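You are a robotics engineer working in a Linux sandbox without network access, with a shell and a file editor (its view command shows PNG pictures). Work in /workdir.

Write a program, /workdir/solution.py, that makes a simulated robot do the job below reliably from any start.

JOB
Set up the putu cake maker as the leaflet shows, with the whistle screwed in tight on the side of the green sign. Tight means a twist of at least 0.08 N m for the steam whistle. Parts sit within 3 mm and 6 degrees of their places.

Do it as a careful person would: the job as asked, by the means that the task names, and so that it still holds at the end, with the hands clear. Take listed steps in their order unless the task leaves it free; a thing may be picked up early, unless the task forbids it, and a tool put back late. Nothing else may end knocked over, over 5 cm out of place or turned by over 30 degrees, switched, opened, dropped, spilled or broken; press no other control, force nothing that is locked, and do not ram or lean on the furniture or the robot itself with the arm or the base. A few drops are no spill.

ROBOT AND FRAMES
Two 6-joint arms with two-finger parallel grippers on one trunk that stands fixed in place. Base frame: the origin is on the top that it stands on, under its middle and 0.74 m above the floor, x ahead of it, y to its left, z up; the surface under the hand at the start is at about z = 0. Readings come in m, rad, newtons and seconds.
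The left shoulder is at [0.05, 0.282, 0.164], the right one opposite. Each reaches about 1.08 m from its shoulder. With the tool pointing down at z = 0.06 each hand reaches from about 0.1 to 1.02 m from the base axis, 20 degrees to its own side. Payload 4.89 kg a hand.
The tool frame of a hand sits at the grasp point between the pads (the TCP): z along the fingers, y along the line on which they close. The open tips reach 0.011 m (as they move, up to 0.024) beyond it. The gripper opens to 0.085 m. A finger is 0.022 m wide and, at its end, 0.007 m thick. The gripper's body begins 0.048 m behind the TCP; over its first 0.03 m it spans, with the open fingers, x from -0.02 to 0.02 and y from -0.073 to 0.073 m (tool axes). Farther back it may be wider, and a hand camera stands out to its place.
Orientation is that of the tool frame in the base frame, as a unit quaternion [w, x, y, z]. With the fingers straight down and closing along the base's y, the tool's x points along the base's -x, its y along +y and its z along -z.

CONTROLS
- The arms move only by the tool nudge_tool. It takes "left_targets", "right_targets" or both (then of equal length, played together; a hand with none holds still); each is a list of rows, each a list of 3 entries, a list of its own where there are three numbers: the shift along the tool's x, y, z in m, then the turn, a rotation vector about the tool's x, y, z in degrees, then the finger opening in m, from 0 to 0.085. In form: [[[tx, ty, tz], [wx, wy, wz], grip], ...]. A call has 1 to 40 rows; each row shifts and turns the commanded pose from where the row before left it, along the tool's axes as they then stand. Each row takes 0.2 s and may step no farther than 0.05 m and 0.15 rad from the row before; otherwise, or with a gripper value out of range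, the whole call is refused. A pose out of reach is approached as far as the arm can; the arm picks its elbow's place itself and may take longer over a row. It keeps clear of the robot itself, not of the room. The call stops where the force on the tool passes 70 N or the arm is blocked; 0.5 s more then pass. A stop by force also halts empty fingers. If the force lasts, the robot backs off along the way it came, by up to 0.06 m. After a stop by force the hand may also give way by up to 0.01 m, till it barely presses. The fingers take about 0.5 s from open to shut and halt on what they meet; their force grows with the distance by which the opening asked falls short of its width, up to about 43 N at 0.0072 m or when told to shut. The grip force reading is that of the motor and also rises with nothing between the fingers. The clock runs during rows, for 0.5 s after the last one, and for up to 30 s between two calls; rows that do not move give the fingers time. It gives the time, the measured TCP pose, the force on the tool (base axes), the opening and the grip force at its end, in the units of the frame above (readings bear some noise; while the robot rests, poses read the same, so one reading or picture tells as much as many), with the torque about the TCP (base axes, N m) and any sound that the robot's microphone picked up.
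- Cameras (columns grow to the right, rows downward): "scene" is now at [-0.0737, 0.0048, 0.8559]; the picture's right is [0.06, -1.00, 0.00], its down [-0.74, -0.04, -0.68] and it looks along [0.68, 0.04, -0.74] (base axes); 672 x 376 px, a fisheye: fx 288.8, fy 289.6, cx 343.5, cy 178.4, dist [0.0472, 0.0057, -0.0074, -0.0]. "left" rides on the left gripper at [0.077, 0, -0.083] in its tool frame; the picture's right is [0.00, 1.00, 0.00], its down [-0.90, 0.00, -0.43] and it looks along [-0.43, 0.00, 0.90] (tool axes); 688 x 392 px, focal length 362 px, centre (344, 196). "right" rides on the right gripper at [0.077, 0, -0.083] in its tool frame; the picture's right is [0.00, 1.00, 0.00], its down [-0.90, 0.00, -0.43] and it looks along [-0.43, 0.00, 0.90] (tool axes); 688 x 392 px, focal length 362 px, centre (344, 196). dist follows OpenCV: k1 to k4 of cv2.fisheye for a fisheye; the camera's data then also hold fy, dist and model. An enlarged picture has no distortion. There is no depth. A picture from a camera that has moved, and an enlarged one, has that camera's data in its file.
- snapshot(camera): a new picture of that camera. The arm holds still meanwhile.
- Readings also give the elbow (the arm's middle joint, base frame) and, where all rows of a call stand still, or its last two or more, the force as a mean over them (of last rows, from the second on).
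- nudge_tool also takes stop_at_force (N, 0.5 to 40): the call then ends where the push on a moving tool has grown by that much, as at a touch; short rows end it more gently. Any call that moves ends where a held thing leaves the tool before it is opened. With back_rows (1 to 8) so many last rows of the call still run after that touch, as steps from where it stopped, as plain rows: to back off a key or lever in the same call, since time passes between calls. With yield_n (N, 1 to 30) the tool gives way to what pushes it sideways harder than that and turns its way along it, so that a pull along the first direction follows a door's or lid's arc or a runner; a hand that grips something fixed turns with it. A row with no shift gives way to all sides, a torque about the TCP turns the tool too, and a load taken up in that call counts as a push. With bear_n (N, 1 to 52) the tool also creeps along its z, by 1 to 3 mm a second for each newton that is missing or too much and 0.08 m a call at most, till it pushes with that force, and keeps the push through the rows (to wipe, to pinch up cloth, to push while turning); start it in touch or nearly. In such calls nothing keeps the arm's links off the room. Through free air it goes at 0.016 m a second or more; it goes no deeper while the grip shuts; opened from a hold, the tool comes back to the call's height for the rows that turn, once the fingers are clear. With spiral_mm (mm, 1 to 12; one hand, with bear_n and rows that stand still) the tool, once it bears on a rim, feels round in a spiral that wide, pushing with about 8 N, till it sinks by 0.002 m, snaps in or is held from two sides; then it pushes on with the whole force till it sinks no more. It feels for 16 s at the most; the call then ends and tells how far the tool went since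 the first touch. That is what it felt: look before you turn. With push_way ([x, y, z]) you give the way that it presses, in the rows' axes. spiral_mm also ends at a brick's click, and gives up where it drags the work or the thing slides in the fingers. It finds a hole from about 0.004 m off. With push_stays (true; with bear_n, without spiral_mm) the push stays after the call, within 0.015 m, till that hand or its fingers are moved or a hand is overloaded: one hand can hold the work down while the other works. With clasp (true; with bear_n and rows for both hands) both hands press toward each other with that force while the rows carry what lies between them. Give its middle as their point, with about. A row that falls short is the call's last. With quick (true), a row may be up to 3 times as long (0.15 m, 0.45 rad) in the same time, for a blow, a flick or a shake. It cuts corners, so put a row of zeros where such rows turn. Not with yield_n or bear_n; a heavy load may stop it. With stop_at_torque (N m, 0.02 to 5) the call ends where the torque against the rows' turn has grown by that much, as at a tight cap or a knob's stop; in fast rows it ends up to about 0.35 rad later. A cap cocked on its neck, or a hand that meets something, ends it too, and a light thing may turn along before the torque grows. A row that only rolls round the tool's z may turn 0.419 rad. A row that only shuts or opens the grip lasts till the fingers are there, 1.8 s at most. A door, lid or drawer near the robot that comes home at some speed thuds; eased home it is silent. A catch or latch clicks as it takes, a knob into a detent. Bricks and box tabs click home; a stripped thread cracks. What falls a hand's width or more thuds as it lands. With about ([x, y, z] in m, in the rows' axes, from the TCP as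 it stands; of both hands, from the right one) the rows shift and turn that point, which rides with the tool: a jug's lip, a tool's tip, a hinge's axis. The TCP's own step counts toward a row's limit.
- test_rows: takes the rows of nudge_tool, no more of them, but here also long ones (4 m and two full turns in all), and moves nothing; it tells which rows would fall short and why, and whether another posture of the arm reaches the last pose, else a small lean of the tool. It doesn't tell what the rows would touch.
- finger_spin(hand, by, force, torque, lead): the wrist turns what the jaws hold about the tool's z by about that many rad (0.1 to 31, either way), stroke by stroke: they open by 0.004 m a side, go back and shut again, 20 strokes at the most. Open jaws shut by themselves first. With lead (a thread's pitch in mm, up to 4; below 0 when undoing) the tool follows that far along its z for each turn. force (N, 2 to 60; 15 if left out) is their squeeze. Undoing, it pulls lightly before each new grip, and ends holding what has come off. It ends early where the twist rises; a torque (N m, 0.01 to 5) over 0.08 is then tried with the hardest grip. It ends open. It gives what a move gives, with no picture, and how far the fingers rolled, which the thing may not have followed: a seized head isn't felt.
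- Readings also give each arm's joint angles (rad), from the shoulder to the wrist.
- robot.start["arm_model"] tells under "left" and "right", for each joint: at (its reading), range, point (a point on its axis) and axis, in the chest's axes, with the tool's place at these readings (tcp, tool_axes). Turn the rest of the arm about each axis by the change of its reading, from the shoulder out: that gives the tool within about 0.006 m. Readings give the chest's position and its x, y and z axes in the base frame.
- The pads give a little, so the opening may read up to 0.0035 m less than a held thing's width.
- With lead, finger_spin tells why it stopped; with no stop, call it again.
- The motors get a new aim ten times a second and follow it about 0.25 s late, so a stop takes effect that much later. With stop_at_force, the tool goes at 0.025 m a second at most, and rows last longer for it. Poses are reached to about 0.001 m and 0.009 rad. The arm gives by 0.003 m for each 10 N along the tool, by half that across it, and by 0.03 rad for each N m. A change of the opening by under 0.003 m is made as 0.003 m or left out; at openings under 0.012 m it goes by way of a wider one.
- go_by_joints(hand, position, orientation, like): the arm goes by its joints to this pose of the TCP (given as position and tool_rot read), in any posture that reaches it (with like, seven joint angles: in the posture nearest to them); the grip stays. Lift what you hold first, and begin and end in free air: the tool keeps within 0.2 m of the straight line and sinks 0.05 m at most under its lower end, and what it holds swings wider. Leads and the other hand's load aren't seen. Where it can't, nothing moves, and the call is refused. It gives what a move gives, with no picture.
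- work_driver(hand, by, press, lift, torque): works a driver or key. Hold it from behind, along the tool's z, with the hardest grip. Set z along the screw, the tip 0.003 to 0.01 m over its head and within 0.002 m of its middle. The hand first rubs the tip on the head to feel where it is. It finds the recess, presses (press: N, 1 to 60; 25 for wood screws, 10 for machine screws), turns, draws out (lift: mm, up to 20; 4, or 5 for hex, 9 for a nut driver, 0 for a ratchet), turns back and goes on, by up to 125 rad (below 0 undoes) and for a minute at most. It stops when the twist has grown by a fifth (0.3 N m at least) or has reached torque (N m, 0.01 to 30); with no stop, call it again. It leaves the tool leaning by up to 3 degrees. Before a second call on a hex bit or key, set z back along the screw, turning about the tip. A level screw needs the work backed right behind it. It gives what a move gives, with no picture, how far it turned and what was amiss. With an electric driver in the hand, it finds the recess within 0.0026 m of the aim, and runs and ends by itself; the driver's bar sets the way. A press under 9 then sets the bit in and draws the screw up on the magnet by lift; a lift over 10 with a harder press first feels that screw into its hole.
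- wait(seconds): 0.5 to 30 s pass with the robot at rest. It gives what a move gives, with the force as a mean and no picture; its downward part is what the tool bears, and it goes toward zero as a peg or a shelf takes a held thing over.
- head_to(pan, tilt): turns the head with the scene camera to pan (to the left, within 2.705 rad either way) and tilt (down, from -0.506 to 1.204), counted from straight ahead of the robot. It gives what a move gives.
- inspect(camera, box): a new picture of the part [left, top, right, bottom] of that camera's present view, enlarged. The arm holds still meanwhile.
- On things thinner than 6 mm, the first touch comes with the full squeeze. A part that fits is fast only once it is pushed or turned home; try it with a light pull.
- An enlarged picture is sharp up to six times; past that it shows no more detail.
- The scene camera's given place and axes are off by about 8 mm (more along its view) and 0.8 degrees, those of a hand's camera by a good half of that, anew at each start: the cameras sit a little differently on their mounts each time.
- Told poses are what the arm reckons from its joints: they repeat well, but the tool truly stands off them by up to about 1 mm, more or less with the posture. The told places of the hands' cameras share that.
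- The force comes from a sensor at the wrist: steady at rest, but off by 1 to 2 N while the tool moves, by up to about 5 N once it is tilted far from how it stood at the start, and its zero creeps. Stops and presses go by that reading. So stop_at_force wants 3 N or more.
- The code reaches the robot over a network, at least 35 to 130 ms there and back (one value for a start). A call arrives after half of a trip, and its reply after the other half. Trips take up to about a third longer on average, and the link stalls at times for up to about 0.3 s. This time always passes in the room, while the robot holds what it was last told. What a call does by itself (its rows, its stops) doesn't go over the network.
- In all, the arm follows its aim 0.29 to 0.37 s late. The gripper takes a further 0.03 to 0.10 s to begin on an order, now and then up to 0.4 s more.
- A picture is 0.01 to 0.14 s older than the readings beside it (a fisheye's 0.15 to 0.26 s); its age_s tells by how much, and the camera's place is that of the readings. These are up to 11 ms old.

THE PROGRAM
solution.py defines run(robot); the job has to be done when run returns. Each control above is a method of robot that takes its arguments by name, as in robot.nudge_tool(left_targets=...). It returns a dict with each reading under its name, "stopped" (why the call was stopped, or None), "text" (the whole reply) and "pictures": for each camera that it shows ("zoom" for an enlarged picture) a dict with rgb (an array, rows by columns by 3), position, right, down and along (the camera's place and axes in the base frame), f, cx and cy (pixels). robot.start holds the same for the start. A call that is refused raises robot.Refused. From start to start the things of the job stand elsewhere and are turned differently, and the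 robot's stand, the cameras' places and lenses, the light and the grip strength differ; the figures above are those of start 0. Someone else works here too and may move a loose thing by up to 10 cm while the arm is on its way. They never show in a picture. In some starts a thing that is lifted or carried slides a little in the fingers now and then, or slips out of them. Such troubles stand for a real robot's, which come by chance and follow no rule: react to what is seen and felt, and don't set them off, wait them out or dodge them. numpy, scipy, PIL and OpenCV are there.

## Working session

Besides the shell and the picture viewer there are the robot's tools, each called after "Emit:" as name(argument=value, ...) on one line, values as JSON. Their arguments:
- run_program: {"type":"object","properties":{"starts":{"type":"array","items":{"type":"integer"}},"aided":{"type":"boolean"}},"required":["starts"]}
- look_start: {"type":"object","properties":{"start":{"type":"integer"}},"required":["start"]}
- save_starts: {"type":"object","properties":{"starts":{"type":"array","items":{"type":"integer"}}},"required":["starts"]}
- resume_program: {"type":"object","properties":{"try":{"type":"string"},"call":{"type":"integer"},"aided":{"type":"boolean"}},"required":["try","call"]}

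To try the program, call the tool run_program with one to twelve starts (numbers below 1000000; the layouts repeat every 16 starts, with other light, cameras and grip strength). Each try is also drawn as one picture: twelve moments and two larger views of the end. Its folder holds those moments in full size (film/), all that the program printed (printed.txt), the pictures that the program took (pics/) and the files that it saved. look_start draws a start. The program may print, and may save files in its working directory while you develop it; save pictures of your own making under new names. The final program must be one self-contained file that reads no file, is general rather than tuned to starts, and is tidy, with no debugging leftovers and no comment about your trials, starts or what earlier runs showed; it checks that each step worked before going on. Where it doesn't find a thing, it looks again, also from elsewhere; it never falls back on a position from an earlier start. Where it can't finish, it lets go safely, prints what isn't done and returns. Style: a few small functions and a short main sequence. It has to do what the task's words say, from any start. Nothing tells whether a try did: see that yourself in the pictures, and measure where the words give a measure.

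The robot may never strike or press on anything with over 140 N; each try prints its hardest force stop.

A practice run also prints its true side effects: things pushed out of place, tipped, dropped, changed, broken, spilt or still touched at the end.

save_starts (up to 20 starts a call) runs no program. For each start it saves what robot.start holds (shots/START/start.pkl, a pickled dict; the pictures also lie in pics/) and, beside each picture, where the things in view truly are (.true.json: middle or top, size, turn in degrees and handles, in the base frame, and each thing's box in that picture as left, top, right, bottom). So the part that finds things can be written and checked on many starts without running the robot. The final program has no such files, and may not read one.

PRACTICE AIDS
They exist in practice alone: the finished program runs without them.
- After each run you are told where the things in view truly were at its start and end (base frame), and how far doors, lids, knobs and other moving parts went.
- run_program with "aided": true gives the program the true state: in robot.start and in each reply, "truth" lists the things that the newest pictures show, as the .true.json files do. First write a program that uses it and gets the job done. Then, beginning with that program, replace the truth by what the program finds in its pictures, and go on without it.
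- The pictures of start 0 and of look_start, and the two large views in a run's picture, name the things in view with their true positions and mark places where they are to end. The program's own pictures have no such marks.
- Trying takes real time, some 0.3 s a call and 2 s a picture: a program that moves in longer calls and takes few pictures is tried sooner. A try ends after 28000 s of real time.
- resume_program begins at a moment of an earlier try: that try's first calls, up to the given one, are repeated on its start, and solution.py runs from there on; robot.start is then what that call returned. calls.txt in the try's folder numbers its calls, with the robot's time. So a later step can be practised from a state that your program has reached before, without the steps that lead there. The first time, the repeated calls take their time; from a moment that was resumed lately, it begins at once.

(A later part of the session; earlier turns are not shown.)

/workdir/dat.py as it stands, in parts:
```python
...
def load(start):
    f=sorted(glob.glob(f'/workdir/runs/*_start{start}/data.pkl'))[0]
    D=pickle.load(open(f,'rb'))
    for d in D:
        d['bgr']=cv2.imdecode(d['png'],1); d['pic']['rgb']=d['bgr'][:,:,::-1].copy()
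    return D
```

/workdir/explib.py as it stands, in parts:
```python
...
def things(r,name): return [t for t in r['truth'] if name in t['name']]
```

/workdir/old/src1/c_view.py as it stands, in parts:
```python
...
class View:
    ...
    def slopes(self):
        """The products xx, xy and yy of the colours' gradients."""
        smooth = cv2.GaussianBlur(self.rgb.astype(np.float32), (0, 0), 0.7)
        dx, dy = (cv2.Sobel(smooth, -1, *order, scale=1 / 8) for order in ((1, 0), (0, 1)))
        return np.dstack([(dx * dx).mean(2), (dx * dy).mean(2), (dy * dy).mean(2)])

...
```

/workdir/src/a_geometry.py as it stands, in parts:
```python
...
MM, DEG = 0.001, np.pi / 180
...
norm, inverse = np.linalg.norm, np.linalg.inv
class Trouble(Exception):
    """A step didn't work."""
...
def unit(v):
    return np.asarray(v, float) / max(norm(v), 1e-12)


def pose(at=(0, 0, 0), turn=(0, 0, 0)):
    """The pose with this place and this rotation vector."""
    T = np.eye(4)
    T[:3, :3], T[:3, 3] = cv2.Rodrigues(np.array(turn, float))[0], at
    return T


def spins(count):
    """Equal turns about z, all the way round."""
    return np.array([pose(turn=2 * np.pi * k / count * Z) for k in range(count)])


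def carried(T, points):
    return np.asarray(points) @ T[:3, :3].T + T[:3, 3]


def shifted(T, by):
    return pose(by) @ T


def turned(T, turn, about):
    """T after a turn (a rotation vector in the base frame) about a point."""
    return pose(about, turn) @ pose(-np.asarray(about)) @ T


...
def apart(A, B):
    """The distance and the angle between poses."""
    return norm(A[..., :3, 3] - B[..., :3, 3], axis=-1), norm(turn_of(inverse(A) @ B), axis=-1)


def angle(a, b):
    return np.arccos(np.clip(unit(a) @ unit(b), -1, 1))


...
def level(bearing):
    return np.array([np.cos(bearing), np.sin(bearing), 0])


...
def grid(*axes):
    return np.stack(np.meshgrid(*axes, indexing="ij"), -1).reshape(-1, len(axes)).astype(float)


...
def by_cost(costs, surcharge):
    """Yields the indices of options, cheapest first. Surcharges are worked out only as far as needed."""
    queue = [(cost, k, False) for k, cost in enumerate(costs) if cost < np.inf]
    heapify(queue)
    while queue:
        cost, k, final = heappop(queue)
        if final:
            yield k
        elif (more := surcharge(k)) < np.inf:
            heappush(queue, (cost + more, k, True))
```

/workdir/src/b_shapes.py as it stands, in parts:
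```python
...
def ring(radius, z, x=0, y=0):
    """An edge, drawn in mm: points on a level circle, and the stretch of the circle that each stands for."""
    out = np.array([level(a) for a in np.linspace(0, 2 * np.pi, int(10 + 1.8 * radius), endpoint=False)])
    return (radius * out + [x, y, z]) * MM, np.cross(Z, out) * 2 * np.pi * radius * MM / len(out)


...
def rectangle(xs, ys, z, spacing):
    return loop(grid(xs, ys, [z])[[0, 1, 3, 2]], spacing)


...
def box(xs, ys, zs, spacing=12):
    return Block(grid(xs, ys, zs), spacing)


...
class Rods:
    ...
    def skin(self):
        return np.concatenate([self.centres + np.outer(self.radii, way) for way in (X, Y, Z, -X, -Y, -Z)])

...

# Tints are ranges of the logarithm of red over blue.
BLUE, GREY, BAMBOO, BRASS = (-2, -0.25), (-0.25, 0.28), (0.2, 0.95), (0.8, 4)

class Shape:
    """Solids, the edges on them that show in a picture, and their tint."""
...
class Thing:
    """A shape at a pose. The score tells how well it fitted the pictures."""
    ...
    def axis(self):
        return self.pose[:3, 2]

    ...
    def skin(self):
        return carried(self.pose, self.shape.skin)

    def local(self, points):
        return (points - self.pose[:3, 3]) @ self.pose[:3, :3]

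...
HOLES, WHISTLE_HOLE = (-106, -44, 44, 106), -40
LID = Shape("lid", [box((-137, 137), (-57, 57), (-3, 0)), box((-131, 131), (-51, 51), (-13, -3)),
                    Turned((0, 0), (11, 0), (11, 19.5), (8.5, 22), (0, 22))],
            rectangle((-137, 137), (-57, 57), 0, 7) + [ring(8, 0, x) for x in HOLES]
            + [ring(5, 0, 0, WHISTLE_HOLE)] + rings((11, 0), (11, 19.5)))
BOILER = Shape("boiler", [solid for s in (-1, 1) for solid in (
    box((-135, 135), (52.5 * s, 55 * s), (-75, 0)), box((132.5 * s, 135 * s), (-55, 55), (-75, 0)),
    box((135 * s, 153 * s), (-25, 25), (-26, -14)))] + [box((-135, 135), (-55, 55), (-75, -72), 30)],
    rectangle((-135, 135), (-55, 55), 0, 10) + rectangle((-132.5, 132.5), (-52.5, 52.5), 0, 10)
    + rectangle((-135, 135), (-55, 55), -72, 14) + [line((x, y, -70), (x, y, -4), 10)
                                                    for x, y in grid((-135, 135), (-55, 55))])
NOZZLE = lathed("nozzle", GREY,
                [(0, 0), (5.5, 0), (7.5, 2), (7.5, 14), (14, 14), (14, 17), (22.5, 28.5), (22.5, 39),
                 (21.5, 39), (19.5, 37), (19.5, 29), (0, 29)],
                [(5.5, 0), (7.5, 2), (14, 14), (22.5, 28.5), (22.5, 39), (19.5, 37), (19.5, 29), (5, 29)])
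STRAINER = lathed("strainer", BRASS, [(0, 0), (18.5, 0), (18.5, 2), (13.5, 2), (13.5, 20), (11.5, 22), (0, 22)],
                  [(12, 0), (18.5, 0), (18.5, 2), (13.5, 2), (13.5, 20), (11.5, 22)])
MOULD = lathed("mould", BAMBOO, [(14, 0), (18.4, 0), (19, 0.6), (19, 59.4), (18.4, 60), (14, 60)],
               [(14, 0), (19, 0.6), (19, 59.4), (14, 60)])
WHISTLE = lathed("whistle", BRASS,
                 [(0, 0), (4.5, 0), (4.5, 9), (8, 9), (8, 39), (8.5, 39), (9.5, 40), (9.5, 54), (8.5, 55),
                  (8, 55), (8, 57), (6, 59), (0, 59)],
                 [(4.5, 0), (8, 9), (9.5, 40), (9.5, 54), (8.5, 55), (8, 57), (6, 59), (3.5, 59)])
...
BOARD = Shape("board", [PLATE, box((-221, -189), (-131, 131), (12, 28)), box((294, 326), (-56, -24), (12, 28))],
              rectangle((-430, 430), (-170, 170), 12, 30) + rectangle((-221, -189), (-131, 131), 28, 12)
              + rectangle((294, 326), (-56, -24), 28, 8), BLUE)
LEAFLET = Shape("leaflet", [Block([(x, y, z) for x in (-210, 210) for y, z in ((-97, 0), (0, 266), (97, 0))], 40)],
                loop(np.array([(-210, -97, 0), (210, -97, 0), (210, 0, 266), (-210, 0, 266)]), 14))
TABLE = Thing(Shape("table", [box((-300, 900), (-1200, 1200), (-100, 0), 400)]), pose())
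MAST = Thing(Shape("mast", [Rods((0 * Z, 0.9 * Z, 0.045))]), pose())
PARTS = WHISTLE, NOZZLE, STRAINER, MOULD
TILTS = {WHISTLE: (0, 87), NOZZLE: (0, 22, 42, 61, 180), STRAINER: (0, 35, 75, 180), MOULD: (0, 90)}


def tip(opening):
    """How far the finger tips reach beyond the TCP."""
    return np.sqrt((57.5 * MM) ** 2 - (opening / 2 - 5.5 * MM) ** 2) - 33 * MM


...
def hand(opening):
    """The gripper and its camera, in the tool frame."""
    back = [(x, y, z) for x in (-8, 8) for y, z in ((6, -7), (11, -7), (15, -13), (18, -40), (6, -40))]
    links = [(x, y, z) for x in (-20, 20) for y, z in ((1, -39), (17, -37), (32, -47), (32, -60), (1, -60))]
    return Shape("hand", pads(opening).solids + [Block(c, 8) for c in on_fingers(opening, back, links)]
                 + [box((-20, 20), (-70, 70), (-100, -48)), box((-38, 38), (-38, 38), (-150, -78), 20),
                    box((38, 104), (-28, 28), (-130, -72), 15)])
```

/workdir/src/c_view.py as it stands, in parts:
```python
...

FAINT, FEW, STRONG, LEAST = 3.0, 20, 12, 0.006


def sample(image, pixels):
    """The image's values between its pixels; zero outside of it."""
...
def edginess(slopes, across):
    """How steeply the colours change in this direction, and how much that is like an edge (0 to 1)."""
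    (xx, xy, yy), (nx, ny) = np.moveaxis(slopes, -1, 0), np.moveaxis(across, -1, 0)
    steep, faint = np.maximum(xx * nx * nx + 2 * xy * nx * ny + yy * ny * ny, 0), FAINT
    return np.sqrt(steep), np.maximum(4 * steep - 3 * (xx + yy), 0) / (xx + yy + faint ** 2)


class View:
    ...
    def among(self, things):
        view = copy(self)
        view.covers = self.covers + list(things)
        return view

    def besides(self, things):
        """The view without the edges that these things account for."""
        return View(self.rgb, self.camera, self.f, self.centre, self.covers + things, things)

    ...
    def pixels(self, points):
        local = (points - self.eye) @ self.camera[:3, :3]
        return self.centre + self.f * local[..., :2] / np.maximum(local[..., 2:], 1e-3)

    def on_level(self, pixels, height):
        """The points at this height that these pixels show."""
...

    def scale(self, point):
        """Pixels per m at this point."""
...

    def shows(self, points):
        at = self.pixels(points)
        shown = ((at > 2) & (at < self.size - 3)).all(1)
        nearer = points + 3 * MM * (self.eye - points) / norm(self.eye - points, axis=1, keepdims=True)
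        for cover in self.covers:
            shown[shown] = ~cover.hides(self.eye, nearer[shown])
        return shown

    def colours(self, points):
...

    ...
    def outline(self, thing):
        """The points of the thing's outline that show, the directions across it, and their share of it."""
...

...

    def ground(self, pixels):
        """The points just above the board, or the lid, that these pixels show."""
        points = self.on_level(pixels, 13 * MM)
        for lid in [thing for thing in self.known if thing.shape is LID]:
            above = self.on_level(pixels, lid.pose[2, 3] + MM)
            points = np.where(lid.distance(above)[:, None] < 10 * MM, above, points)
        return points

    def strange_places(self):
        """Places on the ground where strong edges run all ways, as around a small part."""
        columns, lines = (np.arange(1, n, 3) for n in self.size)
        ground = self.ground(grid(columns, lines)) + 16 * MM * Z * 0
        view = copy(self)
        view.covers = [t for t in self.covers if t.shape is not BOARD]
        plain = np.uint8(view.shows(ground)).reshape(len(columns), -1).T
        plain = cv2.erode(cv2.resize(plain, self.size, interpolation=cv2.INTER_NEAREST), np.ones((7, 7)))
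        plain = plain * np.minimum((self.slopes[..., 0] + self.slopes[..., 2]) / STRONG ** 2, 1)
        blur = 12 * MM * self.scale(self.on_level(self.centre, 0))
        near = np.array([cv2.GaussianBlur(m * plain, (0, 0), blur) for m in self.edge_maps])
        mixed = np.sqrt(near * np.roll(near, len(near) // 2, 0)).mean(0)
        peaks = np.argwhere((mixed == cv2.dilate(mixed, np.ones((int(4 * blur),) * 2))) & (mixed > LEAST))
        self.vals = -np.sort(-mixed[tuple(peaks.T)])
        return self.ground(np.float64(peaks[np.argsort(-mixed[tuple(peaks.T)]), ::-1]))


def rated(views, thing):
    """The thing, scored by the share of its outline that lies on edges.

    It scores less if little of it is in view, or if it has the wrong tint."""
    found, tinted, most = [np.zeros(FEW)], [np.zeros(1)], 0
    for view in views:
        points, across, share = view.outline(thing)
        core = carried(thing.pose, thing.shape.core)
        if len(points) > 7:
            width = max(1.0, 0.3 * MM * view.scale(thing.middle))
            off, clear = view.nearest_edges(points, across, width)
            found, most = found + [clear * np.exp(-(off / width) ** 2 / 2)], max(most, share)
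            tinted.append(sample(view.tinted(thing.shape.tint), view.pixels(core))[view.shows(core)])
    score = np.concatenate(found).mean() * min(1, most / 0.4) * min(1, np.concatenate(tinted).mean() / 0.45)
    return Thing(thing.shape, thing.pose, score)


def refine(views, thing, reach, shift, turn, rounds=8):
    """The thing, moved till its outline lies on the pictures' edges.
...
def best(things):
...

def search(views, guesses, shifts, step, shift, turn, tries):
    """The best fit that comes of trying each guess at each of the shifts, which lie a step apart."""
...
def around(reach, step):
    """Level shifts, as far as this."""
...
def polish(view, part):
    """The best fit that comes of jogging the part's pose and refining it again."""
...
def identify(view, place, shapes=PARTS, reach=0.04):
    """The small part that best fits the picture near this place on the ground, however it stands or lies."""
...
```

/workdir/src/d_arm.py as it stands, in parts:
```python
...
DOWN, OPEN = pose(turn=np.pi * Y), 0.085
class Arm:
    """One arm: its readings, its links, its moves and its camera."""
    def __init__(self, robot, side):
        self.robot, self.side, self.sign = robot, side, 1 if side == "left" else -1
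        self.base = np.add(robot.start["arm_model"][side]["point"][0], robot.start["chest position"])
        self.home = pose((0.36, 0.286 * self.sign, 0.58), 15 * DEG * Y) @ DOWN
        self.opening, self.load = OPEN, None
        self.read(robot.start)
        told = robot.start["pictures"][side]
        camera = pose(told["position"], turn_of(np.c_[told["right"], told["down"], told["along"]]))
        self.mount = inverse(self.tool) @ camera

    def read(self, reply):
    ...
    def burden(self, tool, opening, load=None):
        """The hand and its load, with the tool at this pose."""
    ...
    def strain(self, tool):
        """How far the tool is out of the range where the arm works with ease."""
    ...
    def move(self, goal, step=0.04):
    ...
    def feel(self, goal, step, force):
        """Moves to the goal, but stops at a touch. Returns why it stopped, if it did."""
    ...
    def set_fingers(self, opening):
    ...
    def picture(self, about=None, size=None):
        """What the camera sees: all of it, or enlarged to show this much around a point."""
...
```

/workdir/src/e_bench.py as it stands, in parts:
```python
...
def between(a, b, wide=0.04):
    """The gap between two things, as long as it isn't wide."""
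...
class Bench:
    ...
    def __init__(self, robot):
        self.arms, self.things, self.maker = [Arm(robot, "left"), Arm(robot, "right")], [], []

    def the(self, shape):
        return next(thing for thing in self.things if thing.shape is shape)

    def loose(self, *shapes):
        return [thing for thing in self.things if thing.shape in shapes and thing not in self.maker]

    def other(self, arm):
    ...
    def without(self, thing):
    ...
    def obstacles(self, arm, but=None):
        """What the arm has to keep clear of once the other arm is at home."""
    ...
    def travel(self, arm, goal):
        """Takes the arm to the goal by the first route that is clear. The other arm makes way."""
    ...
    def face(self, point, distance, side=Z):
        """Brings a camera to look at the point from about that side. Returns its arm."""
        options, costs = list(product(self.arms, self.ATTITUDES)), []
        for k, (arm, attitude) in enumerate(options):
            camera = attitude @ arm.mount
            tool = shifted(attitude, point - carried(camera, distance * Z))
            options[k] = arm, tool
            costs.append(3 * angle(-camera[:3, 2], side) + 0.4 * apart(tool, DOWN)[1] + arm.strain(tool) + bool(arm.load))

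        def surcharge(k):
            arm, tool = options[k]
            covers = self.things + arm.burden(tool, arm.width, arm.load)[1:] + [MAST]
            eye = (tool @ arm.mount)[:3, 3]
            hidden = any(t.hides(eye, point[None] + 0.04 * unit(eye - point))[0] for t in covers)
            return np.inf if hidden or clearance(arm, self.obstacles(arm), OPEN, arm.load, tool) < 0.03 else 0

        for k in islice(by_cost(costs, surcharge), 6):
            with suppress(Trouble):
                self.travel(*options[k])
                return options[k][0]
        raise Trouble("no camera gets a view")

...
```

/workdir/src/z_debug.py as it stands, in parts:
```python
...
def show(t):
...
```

View /workdir/v/a.png

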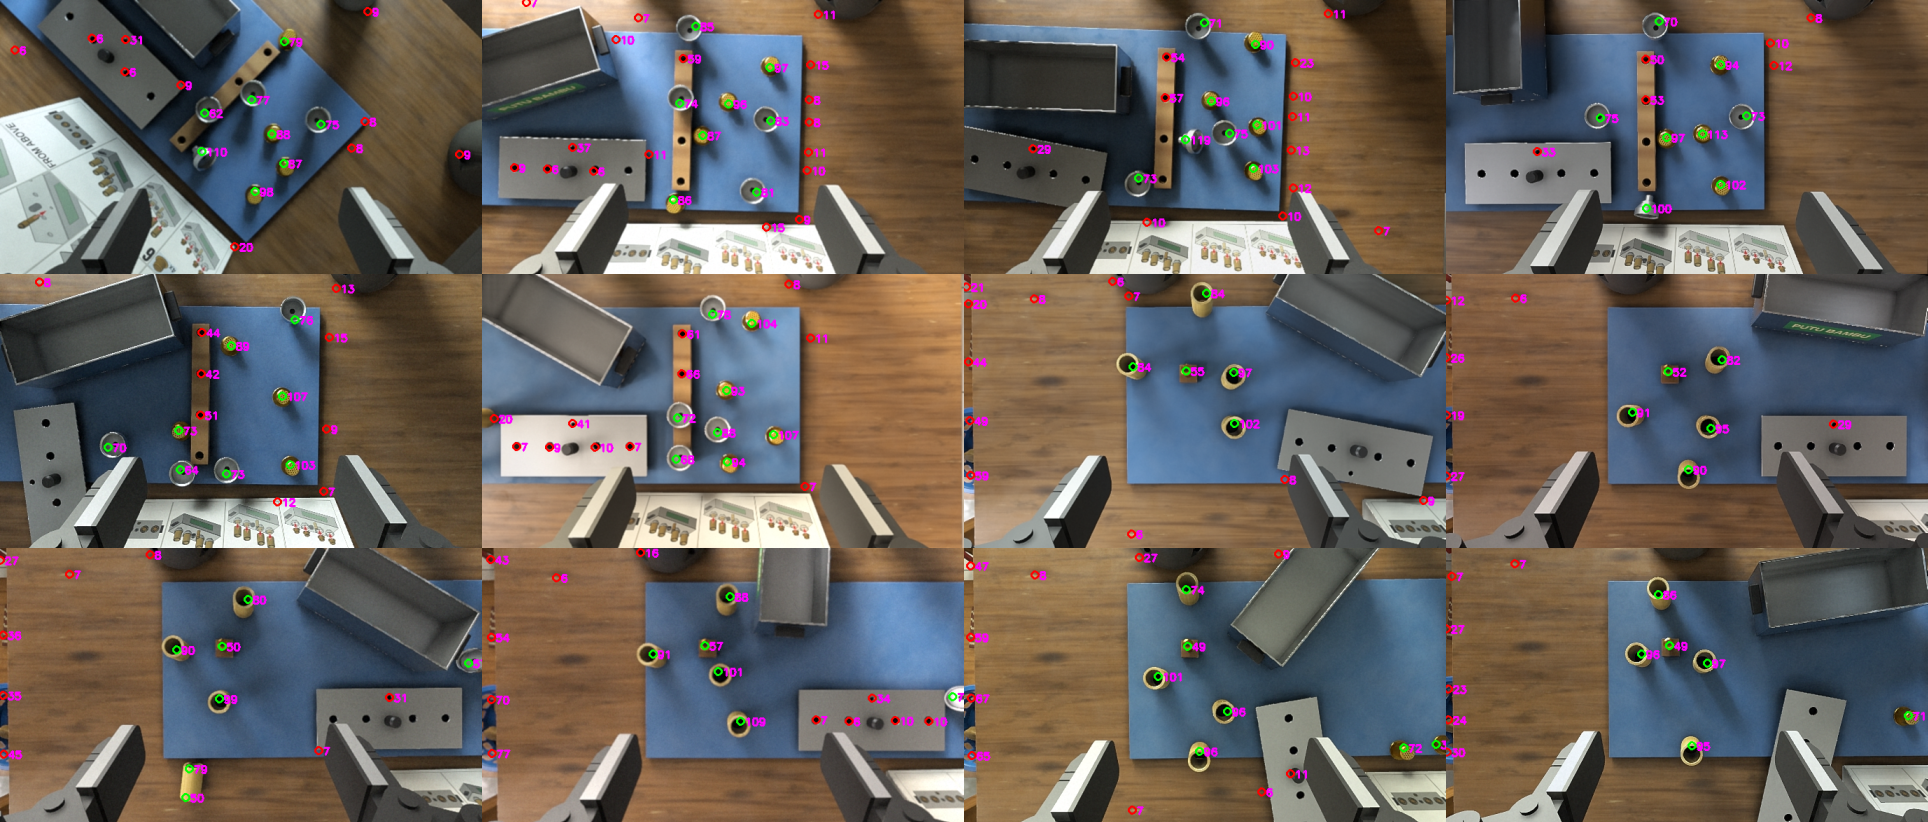

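```bash
cd /workdir && python3 - <<'EOF'
p='src/c_view.py'; s=open(p).read()
s=s.replace("FAINT, FEW, STRONG, LEAST = 3.0, 20, 12, 0.006\n\n\n","").replace("0), FAINT","0), 3.0").replace("np.zeros(FEW)","np.zeros(20)")
a=s.index('    def ground('); b=s.index('def rated(')
s=s[:a]+'''    def ground(self, pixels):
        """The points just above the board, or the lid, that these pixels show."""
        points = self.on_level(pixels, 13 * MM)
        for lid in [thing for thing in self.known if LID.solids[0] in thing.shape.solids]:
            above = self.on_level(pixels, lid.pose[2, 3] + MM)
            points = np.where(LID.solids[0].distance(lid.local(above))[:, None] < 10 * MM, above, points)
        return points

    def strange_places(self):
        """Places on the table where strong edges run all ways, as around a small part. The clearest comes first."""
        columns, lines = (np.arange(1, n, 3) for n in self.size)
        ground = self.ground(grid(columns, lines))
        plain = self.shows(ground, but=BOARD) & (TABLE.distance(ground * [1, 1, 0]) < MM)
        plain = cv2.resize(np.uint8(plain).reshape(len(columns), -1).T, self.size, interpolation=cv2.INTER_NEAREST)
        strong = np.minimum((self.slopes[..., 0] + self.slopes[..., 2]) / 12 ** 2, 1) * cv2.erode(plain, np.ones((7, 7)))
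        blur = 12 * MM * self.scale(self.on_level(self.centre, 0))
        near = np.array([cv2.GaussianBlur(m * strong, (0, 0), blur) for m in self.edge_maps])
        mixed = np.sqrt(near * np.roll(near, len(near) // 2, 0)).mean(0)
        peaks = np.argwhere((mixed == cv2.dilate(mixed, np.ones((int(4 * blur),) * 2))) & (mixed > 0.022))
        return self.ground(np.float64(peaks[np.argsort(-mixed[tuple(peaks.T)]), ::-1]))


'''+s[b:]
s=s.replace('''    def shows(self, points):''','''    def shows(self, points, but=None):''').replace('''        for cover in self.covers:
            shown[shown] = ~cover.hides(self.eye, nearer[shown])''','''        for cover in self.covers:
            if cover.shape is not but:
                shown[shown] = ~cover.hides(self.eye, nearer[shown])''')
open(p,'w').write(s)

p='src/b_shapes.py'; s=open(p).read()
s=s.replace('''              + rectangle((294, 326), (-56, -24), 28, 8), BLUE)''','''              + rectangle((294, 326), (-56, -24), 28, 8) + [ring(8.5, 28, -205, y) for y in (-114, -38, 38, 114)], BLUE)''')
s=s.replace("box((-300, 900), (-1200, 1200), (-100, 0), 400)","box((-100, 740), (-760, 620), (-100, 0), 400)")
s=s.replace('''# Tints are''','''class Moved:
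    """A solid, shifted (m)."""

    def __init__(self, solid, by):
        self.solid, self.by, self.skin = solid, by, solid.skin + by

    def distance(self, points):
        return self.solid.distance(points - self.by)

    def hides(self, eye, points):
        return self.solid.hides(eye - self.by, points - self.by)

    def flanks(self, eye):
        return [(points + self.by, along) for points, along in self.solid.flanks(eye - self.by)]


# Tints are''')
s=s.replace("BLUE, GREY, BAMBOO, BRASS = (-2, -0.25), (-0.25, 0.28), (0.2, 0.95), (0.8, 4)","BLUE, GREY, BAMBOO, BRASS, MIXED = (-4, -0.25), (-0.25, 0.28), (0.2, 0.95), (0.8, 4), (-4, 4)")
s=s.replace('''def tip(opening):''','''def assembled(seats):
    """The shape of the closed boiler with parts in these seats, in the lid's frame."""
    solids, edges = LID.solids + [Moved(solid, -3 * MM * Z) for solid in BOILER.solids], list(LID.edges)
    for seat in seats:
        solids += [Moved(solid, seat.place) for solid in seat.shape.solids]
        edges += [(points + seat.place, along) for points, along in seat.shape.edges]
    return Shape("maker", solids, edges, MIXED)


def tip(opening):''')
open(p,'w').write(s)

p='src/a_geometry.py'; s=open(p).read()
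s=s.replace("Yields the indices of options, cheapest first.","Yields the index and the whole cost of each option, cheapest first.\n\n   ").replace('as far as needed."""','as far as needed."""').replace("            yield k\n","            yield k, cost\n")
open(p,'w').write(s)
p='src/e_bench.py'; s=open(p).read()
s=s.replace("for k in islice(by_cost","for k, _ in islice(by_cost")
s=s.replace('''self.arms, self.things, self.maker = [Arm(robot, "left"), Arm(robot, "right")], [], []

    def the(self, shape):
        return next(thing for thing in self.things if thing.shape is shape)

    def loose(self, *shapes):
        return [thing for thing in self.things if thing.shape in shapes and thing not in self.maker]
''','''self.arms = [Arm(robot, "left"), Arm(robot, "right")]
        self.things, self.maker, self.filled = [], None, []

    def all(self, *shapes):
        return [thing for thing in self.things if thing.shape in shapes]
''')
open(p,'w').write(s)
EOF
cat > src/f_survey.py <<'EOF'


# ---------------------------------------------------------------- finding things

FOUND = 0.33
SPOTS = np.insert([(0.2, -0.15), (0.38, 0.22), (0.38, -0.4), (0.42, -0.1), (0.2, 0.2), (0.22, -0.42), (0.55, -0.4),
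                   (0.4, 0.45), (0.1, -0.05), (0.4, -0.62)], 2, 0, 1)
# How high a large thing's origin is, how it may be turned (degrees), and its range in x and in y.
WHERE = {BOARD: (0, range(-105, -74), (0.2, 0.5), (-0.4, 0.2)), LEAFLET: (0, range(-110, -69, 2), (0.5, 0.8), (-0.5, 0.5)),
         LID: (0.024, range(0, 180, 4), (0.05, 0.65), (-0.55, 0.4)), BOILER: (0.087, range(0, 180, 4), (0.05, 0.6), (-0.55, 0.4))}


def find_large(bench, views, shape, height, yaws, xs, ys):
    """Finds a large thing that stands about level. Adds views from elsewhere as long as it doesn't show."""
    middle, give = [np.mean(xs), np.mean(ys), height], np.array([1, 1, 1 if height else 0.01])
    guesses = [Thing(shape, pose(middle, yaw * DEG * Z)) for yaw in yaws]
    shifts = grid(np.arange(*xs, 8 * MM), np.arange(*ys, 8 * MM), [height]) - middle
    for spot in SPOTS[:7]:
        if len(views) > 2:
            thing = search([view.besides(bench.things) for view in views], guesses, shifts, 8 * MM,
                           12 * MM * give, 0.05 * give[[2, 2, 0]], 8)
            if thing.score > 0.4:
                return thing
        views.append(bench.picture(bench.face(spot, 0.55)))
    raise Trouble(f"the {shape.name} isn't in sight")


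def turn_to_hole(views, lid):
    """Gives the lid the one of its two turns that has the whistle's hole where the pictures show a dark spot."""
    def darkness(turn):
        rim, middle = (carried(turn, ring(radius, 0, 0, WHISTLE_HOLE)[0]) for radius in (9, 2))
        return sum(np.log((np.median(view.colours(rim)) + 8) / (np.median(view.colours(middle)) + 8))
                   for view in views if view.shows(rim).all())
    lid.pose = max(lid.pose @ spins(2), key=darkness)


def turn_to_sign(bench, boiler):
    """Looks at the boiler's long walls till the green sign shows, and fits its pose closely on the way."""
    wall, views = grid(np.arange(-75, 76, 3), [-55], np.arange(-52, -20, 2)) * MM, []
    for slope in (0.6, 0.6, 1.0, 1.0):
        sign = carried(boiler.pose, wall)
        arm = bench.face(sign.mean(0) + 0.03 * Z, 0.35, Z - slope * boiler.pose[:3, 1])
        views.append(bench.picture(arm).among(bench.without(boiler)))
        boiler.pose = refine(views, boiler, 4 * MM, 5 * MM, 0.03).pose
        sign = carried(boiler.pose, wall)
        red, green, blue = views[-1].colours(sign).T
        if np.mean((green > 1.15 * np.maximum(red, blue) + 3) & views[-1].among([boiler]).shows(sign)) > 0.2:
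            return
        boiler.pose = boiler.pose @ pose(turn=np.pi * Z)
    raise Trouble("the green sign isn't in sight")


def scan(bench, spot, side=Z):
    """Looks down at a spot and brings up to date which small parts lie around it."""
    arm = bench.face(spot, 0.48, side)
    whole, tried = bench.picture(arm), []
    for part in bench.all(*PARTS):
        view = whole.among(bench.without(part))
        if view.outline(part)[2] > 0.7 and refine([view], part, 2 * MM, 2 * MM, 0.05).score < 0.3:
            bench.things.remove(part)
    while len(tried) < 16:
        fresh = [place for place in whole.besides(bench.things).strange_places()
                 if norm((place - spot)[:2]) < 0.3 and all(norm(place - old) > 0.025 for old in tried)]
        if not fresh:
            return
        tried.append(fresh[0])
        view = bench.picture(arm, fresh[0] + 0.02 * unit(whole.eye - fresh[0]), 0.14)
        part = identify(view.besides(bench.things), fresh[0])
        if part.score > 0.25 and all(between(part, old) > -4 * MM for old in bench.all(*PARTS)):
            bench.things.append(part)


def survey(bench):
    """Finds everything on the table."""
    views = [bench.picture(arm) for arm in bench.arms]
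    for shape, where in WHERE.items():
        bench.things.append(find_large(bench, views, shape, *where))
    board, _, lid, bench.maker = bench.things
    turn_to_hole(views, lid)
    for x in (0.28, 0, -0.28):
        scan(bench, carried(board.pose, [x, 0.03, 0]))
    turn_to_sign(bench, bench.maker)


def recheck(bench, view, thing, reach=15 * MM):
    """Fits the thing's pose anew. Returns whether the thing is still about there."""
    view = view.among(bench.without(thing))
    step = max(2 * MM, thing.shape.radius / 60)
    fit = search([view], [thing], around(reach, step), step, 4 * MM, 0.1 if thing.shape in PARTS else 0.02, 2)
    if thing.shape in PARTS and fit.score < 0.5:
        place = view.on_level(view.pixels(thing.middle), thing.skin[:, 2].min())
        fit = best([polish(view, fit), identify(view, place, [thing.shape], 0.03)])
    if fit.score > FOUND:
        thing.pose, thing.score = fit.pose, fit.score
    return fit.score > FOUND
EOF
cat > src/g_plan.py <<'EOF'


# ---------------------------------------------------------------- planning

@dataclass(eq=False)
class Seat:
    """Where a part belongs: its place on a thing, how deep it goes in and how far short of that it may be let go."""
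    shape: Shape
    place: np.ndarray
    depth: float
    short: float
    on: Thing
    turns: np.ndarray

    @property
    def poses(self):
        return self.on.pose @ pose(self.place) @ self.turns


@dataclass(eq=False)
class Grasp:
    """The tool's pose in a part's frame, and the part's width there."""
    pose: np.ndarray
    width: float
    cost: float = 0.0


# How high up a part is gripped, how wide it is there, and how far the tips may reach past that point (mm).
GRIPS = {LID: [(14, 22, 10)], WHISTLE: [(47, 19, 14)], NOZZLE: [(33.75, 45, 11)],
         STRAINER: [(11, 27, 5.5), (1, 37, 7)], MOULD: [(45, 38, 18), (15, 38, 18)]}
BACK, ROOM = pose(-0.08 * Z), 14 * MM


@lru_cache(maxsize=None)
def grasps(shape):
    """All ways to grip a round part across its axis."""
    found = []
    for (height, width, bite), less, slant in product(GRIPS[shape], (0, 2.5, 6, 10), range(-165, 181, 15)):
        G = pose(height * MM * Z, slant * DEG * Y) @ DOWN @ pose(((bite - less) * MM - tip(width * MM)) * Z)
        if bite - less >= 3 and between(Thing(hand((width + 2) * MM), G), Thing(shape, pose())) > 0.6 * MM:
            found += [Grasp(spin @ G, width * MM, 2 * less / bite) for spin in spins(24)]
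    return found


def awkwardness(arm, tools):
    """A cost for each pose of the tool: for its lean, its turn and its reach."""
    tilt = np.arccos(np.clip(-tools[:, 2, 2], -1, 1))
    cost = 0.5 * tilt + 1.5 * tilt ** 2 + 0.1 * (1 + tools[:, 0, 0]) + arm.strain(tools)
    return np.where(tilt < 64 * DEG, cost, np.inf)


class Planner:
    """Weighs up grasps and ways to put a part down, as things stand now."""

    def __init__(self, bench, part=None):
        self.bench, self.known = bench, {}
        self.obstacles = {arm: bench.obstacles(arm, part) for arm in bench.arms}

    def risk(self, arm, tool, opening):
        """A cost for how near the arm comes to things at this pose and on its ways to and from it."""
        key = arm, opening, (tool.round(4) + 0).tobytes()
        if key not in self.known:
            gap = partial(clearance, arm, self.obstacles[arm], opening, None)
            ways = [tool @ BACK] + [shifted(tool, height * Z) for height in (0.012, 0.04, 0.1)]
            least = min(map(gap, ways)) if gap(tool) > 0.8 * MM else 0
            self.known[key] = max(12 * MM / least - 1, 0) if least > 2 * MM else np.inf
        return self.known[key]

    def way(self, arm, grasp, seat):
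        """The number of the best of the seat's poses for a part held like this, and its cost."""
        tools = pose(seat.short * Z) @ seat.poses @ grasp.pose
        ways = by_cost(awkwardness(arm, tools), lambda k: self.risk(arm, tools[k], grasp.width + 8 * MM))
        return next(ways, (None, np.inf))

    def grasp(self, part, seat):
        """The arm and the grasp that best take the part to the seat, if any does."""
        choices = grasps(part.shape)
        tools = part.pose @ np.array([grasp.pose for grasp in choices])
        upright = (-seat.poses[:, 2] @ inverse(part.pose) @ tools[:, :, 2].T).max(0)
        extra = [grasp.cost for grasp in choices] + np.where(upright > np.cos(64 * DEG), 2 * (1 - upright), np.inf)
        options = list(product(self.bench.arms, range(len(choices))))

        def surcharge(k):
            arm, n = options[k]
            risk = self.risk(arm, tools[n], choices[n].width + ROOM)
            return risk + self.way(arm, choices[n], seat)[1] if risk < np.inf else risk

        costs = np.concatenate([awkwardness(arm, tools) + extra for arm in self.bench.arms])
        for k, _ in by_cost(costs, surcharge):
            return options[k][0], choices[options[k][1]]
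        return None


def resting_places(bench, part):
    """Free places on the board where the part can be stood, or laid more upright than it is."""
    board, = bench.all(BOARD)
    spots = grid(np.arange(-380, 381, 20), np.arange(-120, 121, 20), [12]) * MM
    above = carried(board.pose, spots) + 0.04 * Z
    others = [t for t in bench.without(part) if t is not board] + [Thing(Shape("stands", BOARD.solids[1:]), board.pose)]
    room = np.min([thing.distance(above) for thing in others], 0)
    merit = np.minimum(room, 0.1) - 0.1 * np.abs(above[:, 0] - 0.38) - 0.05 * norm(above - part.middle, axis=1)
    for tilt in [0] + [t for t in RESTS[part.shape] if t < angle(part.axis, Z) / DEG - 20]:
        lying = pose(turn=tilt * DEG * Y) @ pose(-part.shape.middle)
        lying = shifted(lying, -Thing(part.shape, lying).skin[:, 2].min() * Z)
        turns = (spins(12 if tilt else 1)[:, None] @ lying @ spins(24)).reshape(-1, 4, 4)
        yield Seat(part.shape, spots[merit.argmax()], 0, 3 * MM, board, turns)
EOF
cat > src/h_steps.py <<'EOF'


# ---------------------------------------------------------------- taking and placing

def reach_for(bench, part, choose):
    """Brings open fingers around the part, looking at it anew on the way. Returns the arm and its grasp."""
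    for _ in range(4):
        arm, grasp = choose()
        arm.opening, expected = grasp.width + ROOM, part.pose
        bench.travel(arm, part.pose @ grasp.pose @ BACK)
        if not recheck(bench, bench.picture(arm, part.middle, 2 * part.shape.radius + 0.05), part):
            bench.things.remove(part)
            raise Trouble(f"the {part.shape.name} is no longer where it was")
        goal = part.pose @ grasp.pose
        near = np.all(np.less(apart(part.pose, expected), (12 * MM, 8 * DEG)))
        if near and Planner(bench, part).risk(arm, goal, arm.opening) < np.inf:
            arm.move(goal @ pose(-0.045 * Z))
            if arm.feel(goal, 0.005, 5):
                arm.move(goal @ BACK)
                raise Trouble(f"the fingers met something on the way to the {part.shape.name}")
            return arm, grasp
    raise Trouble(f"the {part.shape.name} doesn't look the same twice")


def take(bench, part, seat):
    """Picks up the part so that it can go to the seat. Returns the arm."""
    def choose():
        if plan := Planner(bench, part).grasp(part, seat):
            return plan
        raise Trouble(f"there is no way to grip the {part.shape.name}")

    arm, grasp = reach_for(bench, part, choose)
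    arm.set_fingers(0)
    if abs(arm.width - grasp.width) > 4 * MM:
        let_go(arm, grasp.width + ROOM)
        raise Trouble(f"the fingers missed the {part.shape.name}")
    bench.things.remove(part)
    arm.load, arm.grip = Thing(part.shape, inverse(arm.tool) @ part.pose), arm.width
    arm.move(shifted(arm.tool, 0.05 * Z), 0.015)
    return arm


def let_go(arm, opening):
    arm.set_fingers(opening)
    arm.load = None
    arm.move(arm.tool @ BACK, 0.02)


def check_load(arm, view):
    """Fits the load's pose in the fingers anew, as it may have slid."""
    view.covers = [cover for cover in view.covers if cover.shape is not arm.load.shape]
    held, steps = arm.burden(arm.tool, 0, arm.load)[1], np.arange(-16, 17, 1.5) * MM
    guesses = [Thing(held.shape, turned(held.pose, a * DEG * arm.tool[:3, 1], arm.tool[:3, 3])) for a in (0, -9, 9)]
    fit = search([view], guesses, grid(steps, [0], steps) @ arm.tool[:3, :3].T, 1.5 * MM, 3 * MM, 0.05, 3)
    if fit.score < FOUND:
        raise Trouble(f"the {held.shape.name} doesn't show in the fingers")
    arm.load.pose = inverse(arm.tool) @ fit.pose


def put(bench, arm, seat):
    """Lowers the load into the seat and lets go once it is deep enough. Returns the part."""
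    for _ in range(4):
        k, _ = Planner(bench).way(arm, Grasp(inverse(arm.load.pose), arm.grip), seat)
        if k is None:
            break

        def above(height):
            return seat.poses[k] @ inverse(arm.load.pose) + np.outer([*seat.on.axis, 0], [0, 0, 0, height])

        bench.travel(arm, above(seat.depth + (0.08 if seat.shape is LID else 0.035)))
        view = bench.picture(arm, carried(seat.poses[k], 0.03 * Z), 2 * seat.shape.radius + 0.09)
        if seat.depth and not recheck(bench, view, seat.on):
            raise Trouble(f"the {seat.on.shape.name} is no longer where it was")
        check_load(arm, view)
        if Planner(bench).risk(arm, above(seat.short), arm.grip) == np.inf:
            continue
        arm.move(above(seat.depth + 5 * MM), 0.015)
        arm.feel(above(-1.5 * MM), 0.001, 4)
        part = Thing(seat.shape, arm.tool @ arm.load.pose)
        if (part.pose - seat.poses[k])[:3, 3] @ seat.on.axis < seat.short:
            let_go(arm, arm.grip + 8 * MM)
            bench.things.append(part)
            return part
        arm.move(above(seat.depth + 0.02), 0.015)
    raise Trouble(f"the {seat.shape.name} doesn't go in")


def sits(bench, arm, part, seat):
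    """Looks whether the part sits in its seat."""
    if not recheck(bench, bench.picture(arm, part.middle, 2 * part.shape.radius + 0.05), part, 8 * MM):
        return False
    off, turn = apart(seat.poses, part.pose)
    return ((off < 3 * MM) & (turn < 10 * DEG)).any()
EOF
python3 - <<'EOF'
p='/workdir/src/b_shapes.py'; s=open(p).read()
s=s.replace("TILTS = {","RESTS = {LID: (), WHISTLE: (87,), NOZZLE: (61,), STRAINER: (75,), MOULD: ()}\nTILTS = {")
open(p,'w').write(s)
p='/workdir/src/d_arm.py'; s=open(p).read()
s=s.replace("self.opening, self.load = OPEN, None","self.opening, self.load, self.grip = OPEN, None, 0")
open(p,'w').write(s)
EOF
grep -n "finger_spin" -A3 runs/00[3-5]*/printed.txt | head; grep -rn "strokes" runs/*/printed.txt | head -5 | cut -c1-900
```

```text
runs/006_start11/printed.txt:24:    {'stopped': None, 't': 59.1, 'fingers rolled': 6.283, 'strokes': 4} [0.2351, -0.1308, 0.1451] [-1.1, -0.1, -0.1] [0.02, -0.16, 0.01] 0.0289
runs/006_start11/printed.txt:26:    {'stopped': None, 't': 88.2, 'fingers rolled': 6.283, 'strokes': 4} [0.2352, -0.1309, 0.1435] [0.2, 0.0, -0.1] [0.01, 0.01, 0.01] 0.0289
runs/006_start11/printed.txt:28:    {'stopped': 'the twist at the wrist rose to the torque asked for', 't': 123.6, 'fingers rolled': 5.603, 'strokes': 5} [0.2341, -0.1317, 0.1417] [-0.7, -0.5, 0.1] [0.08, -0.11, -0.01] 0.0285
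```

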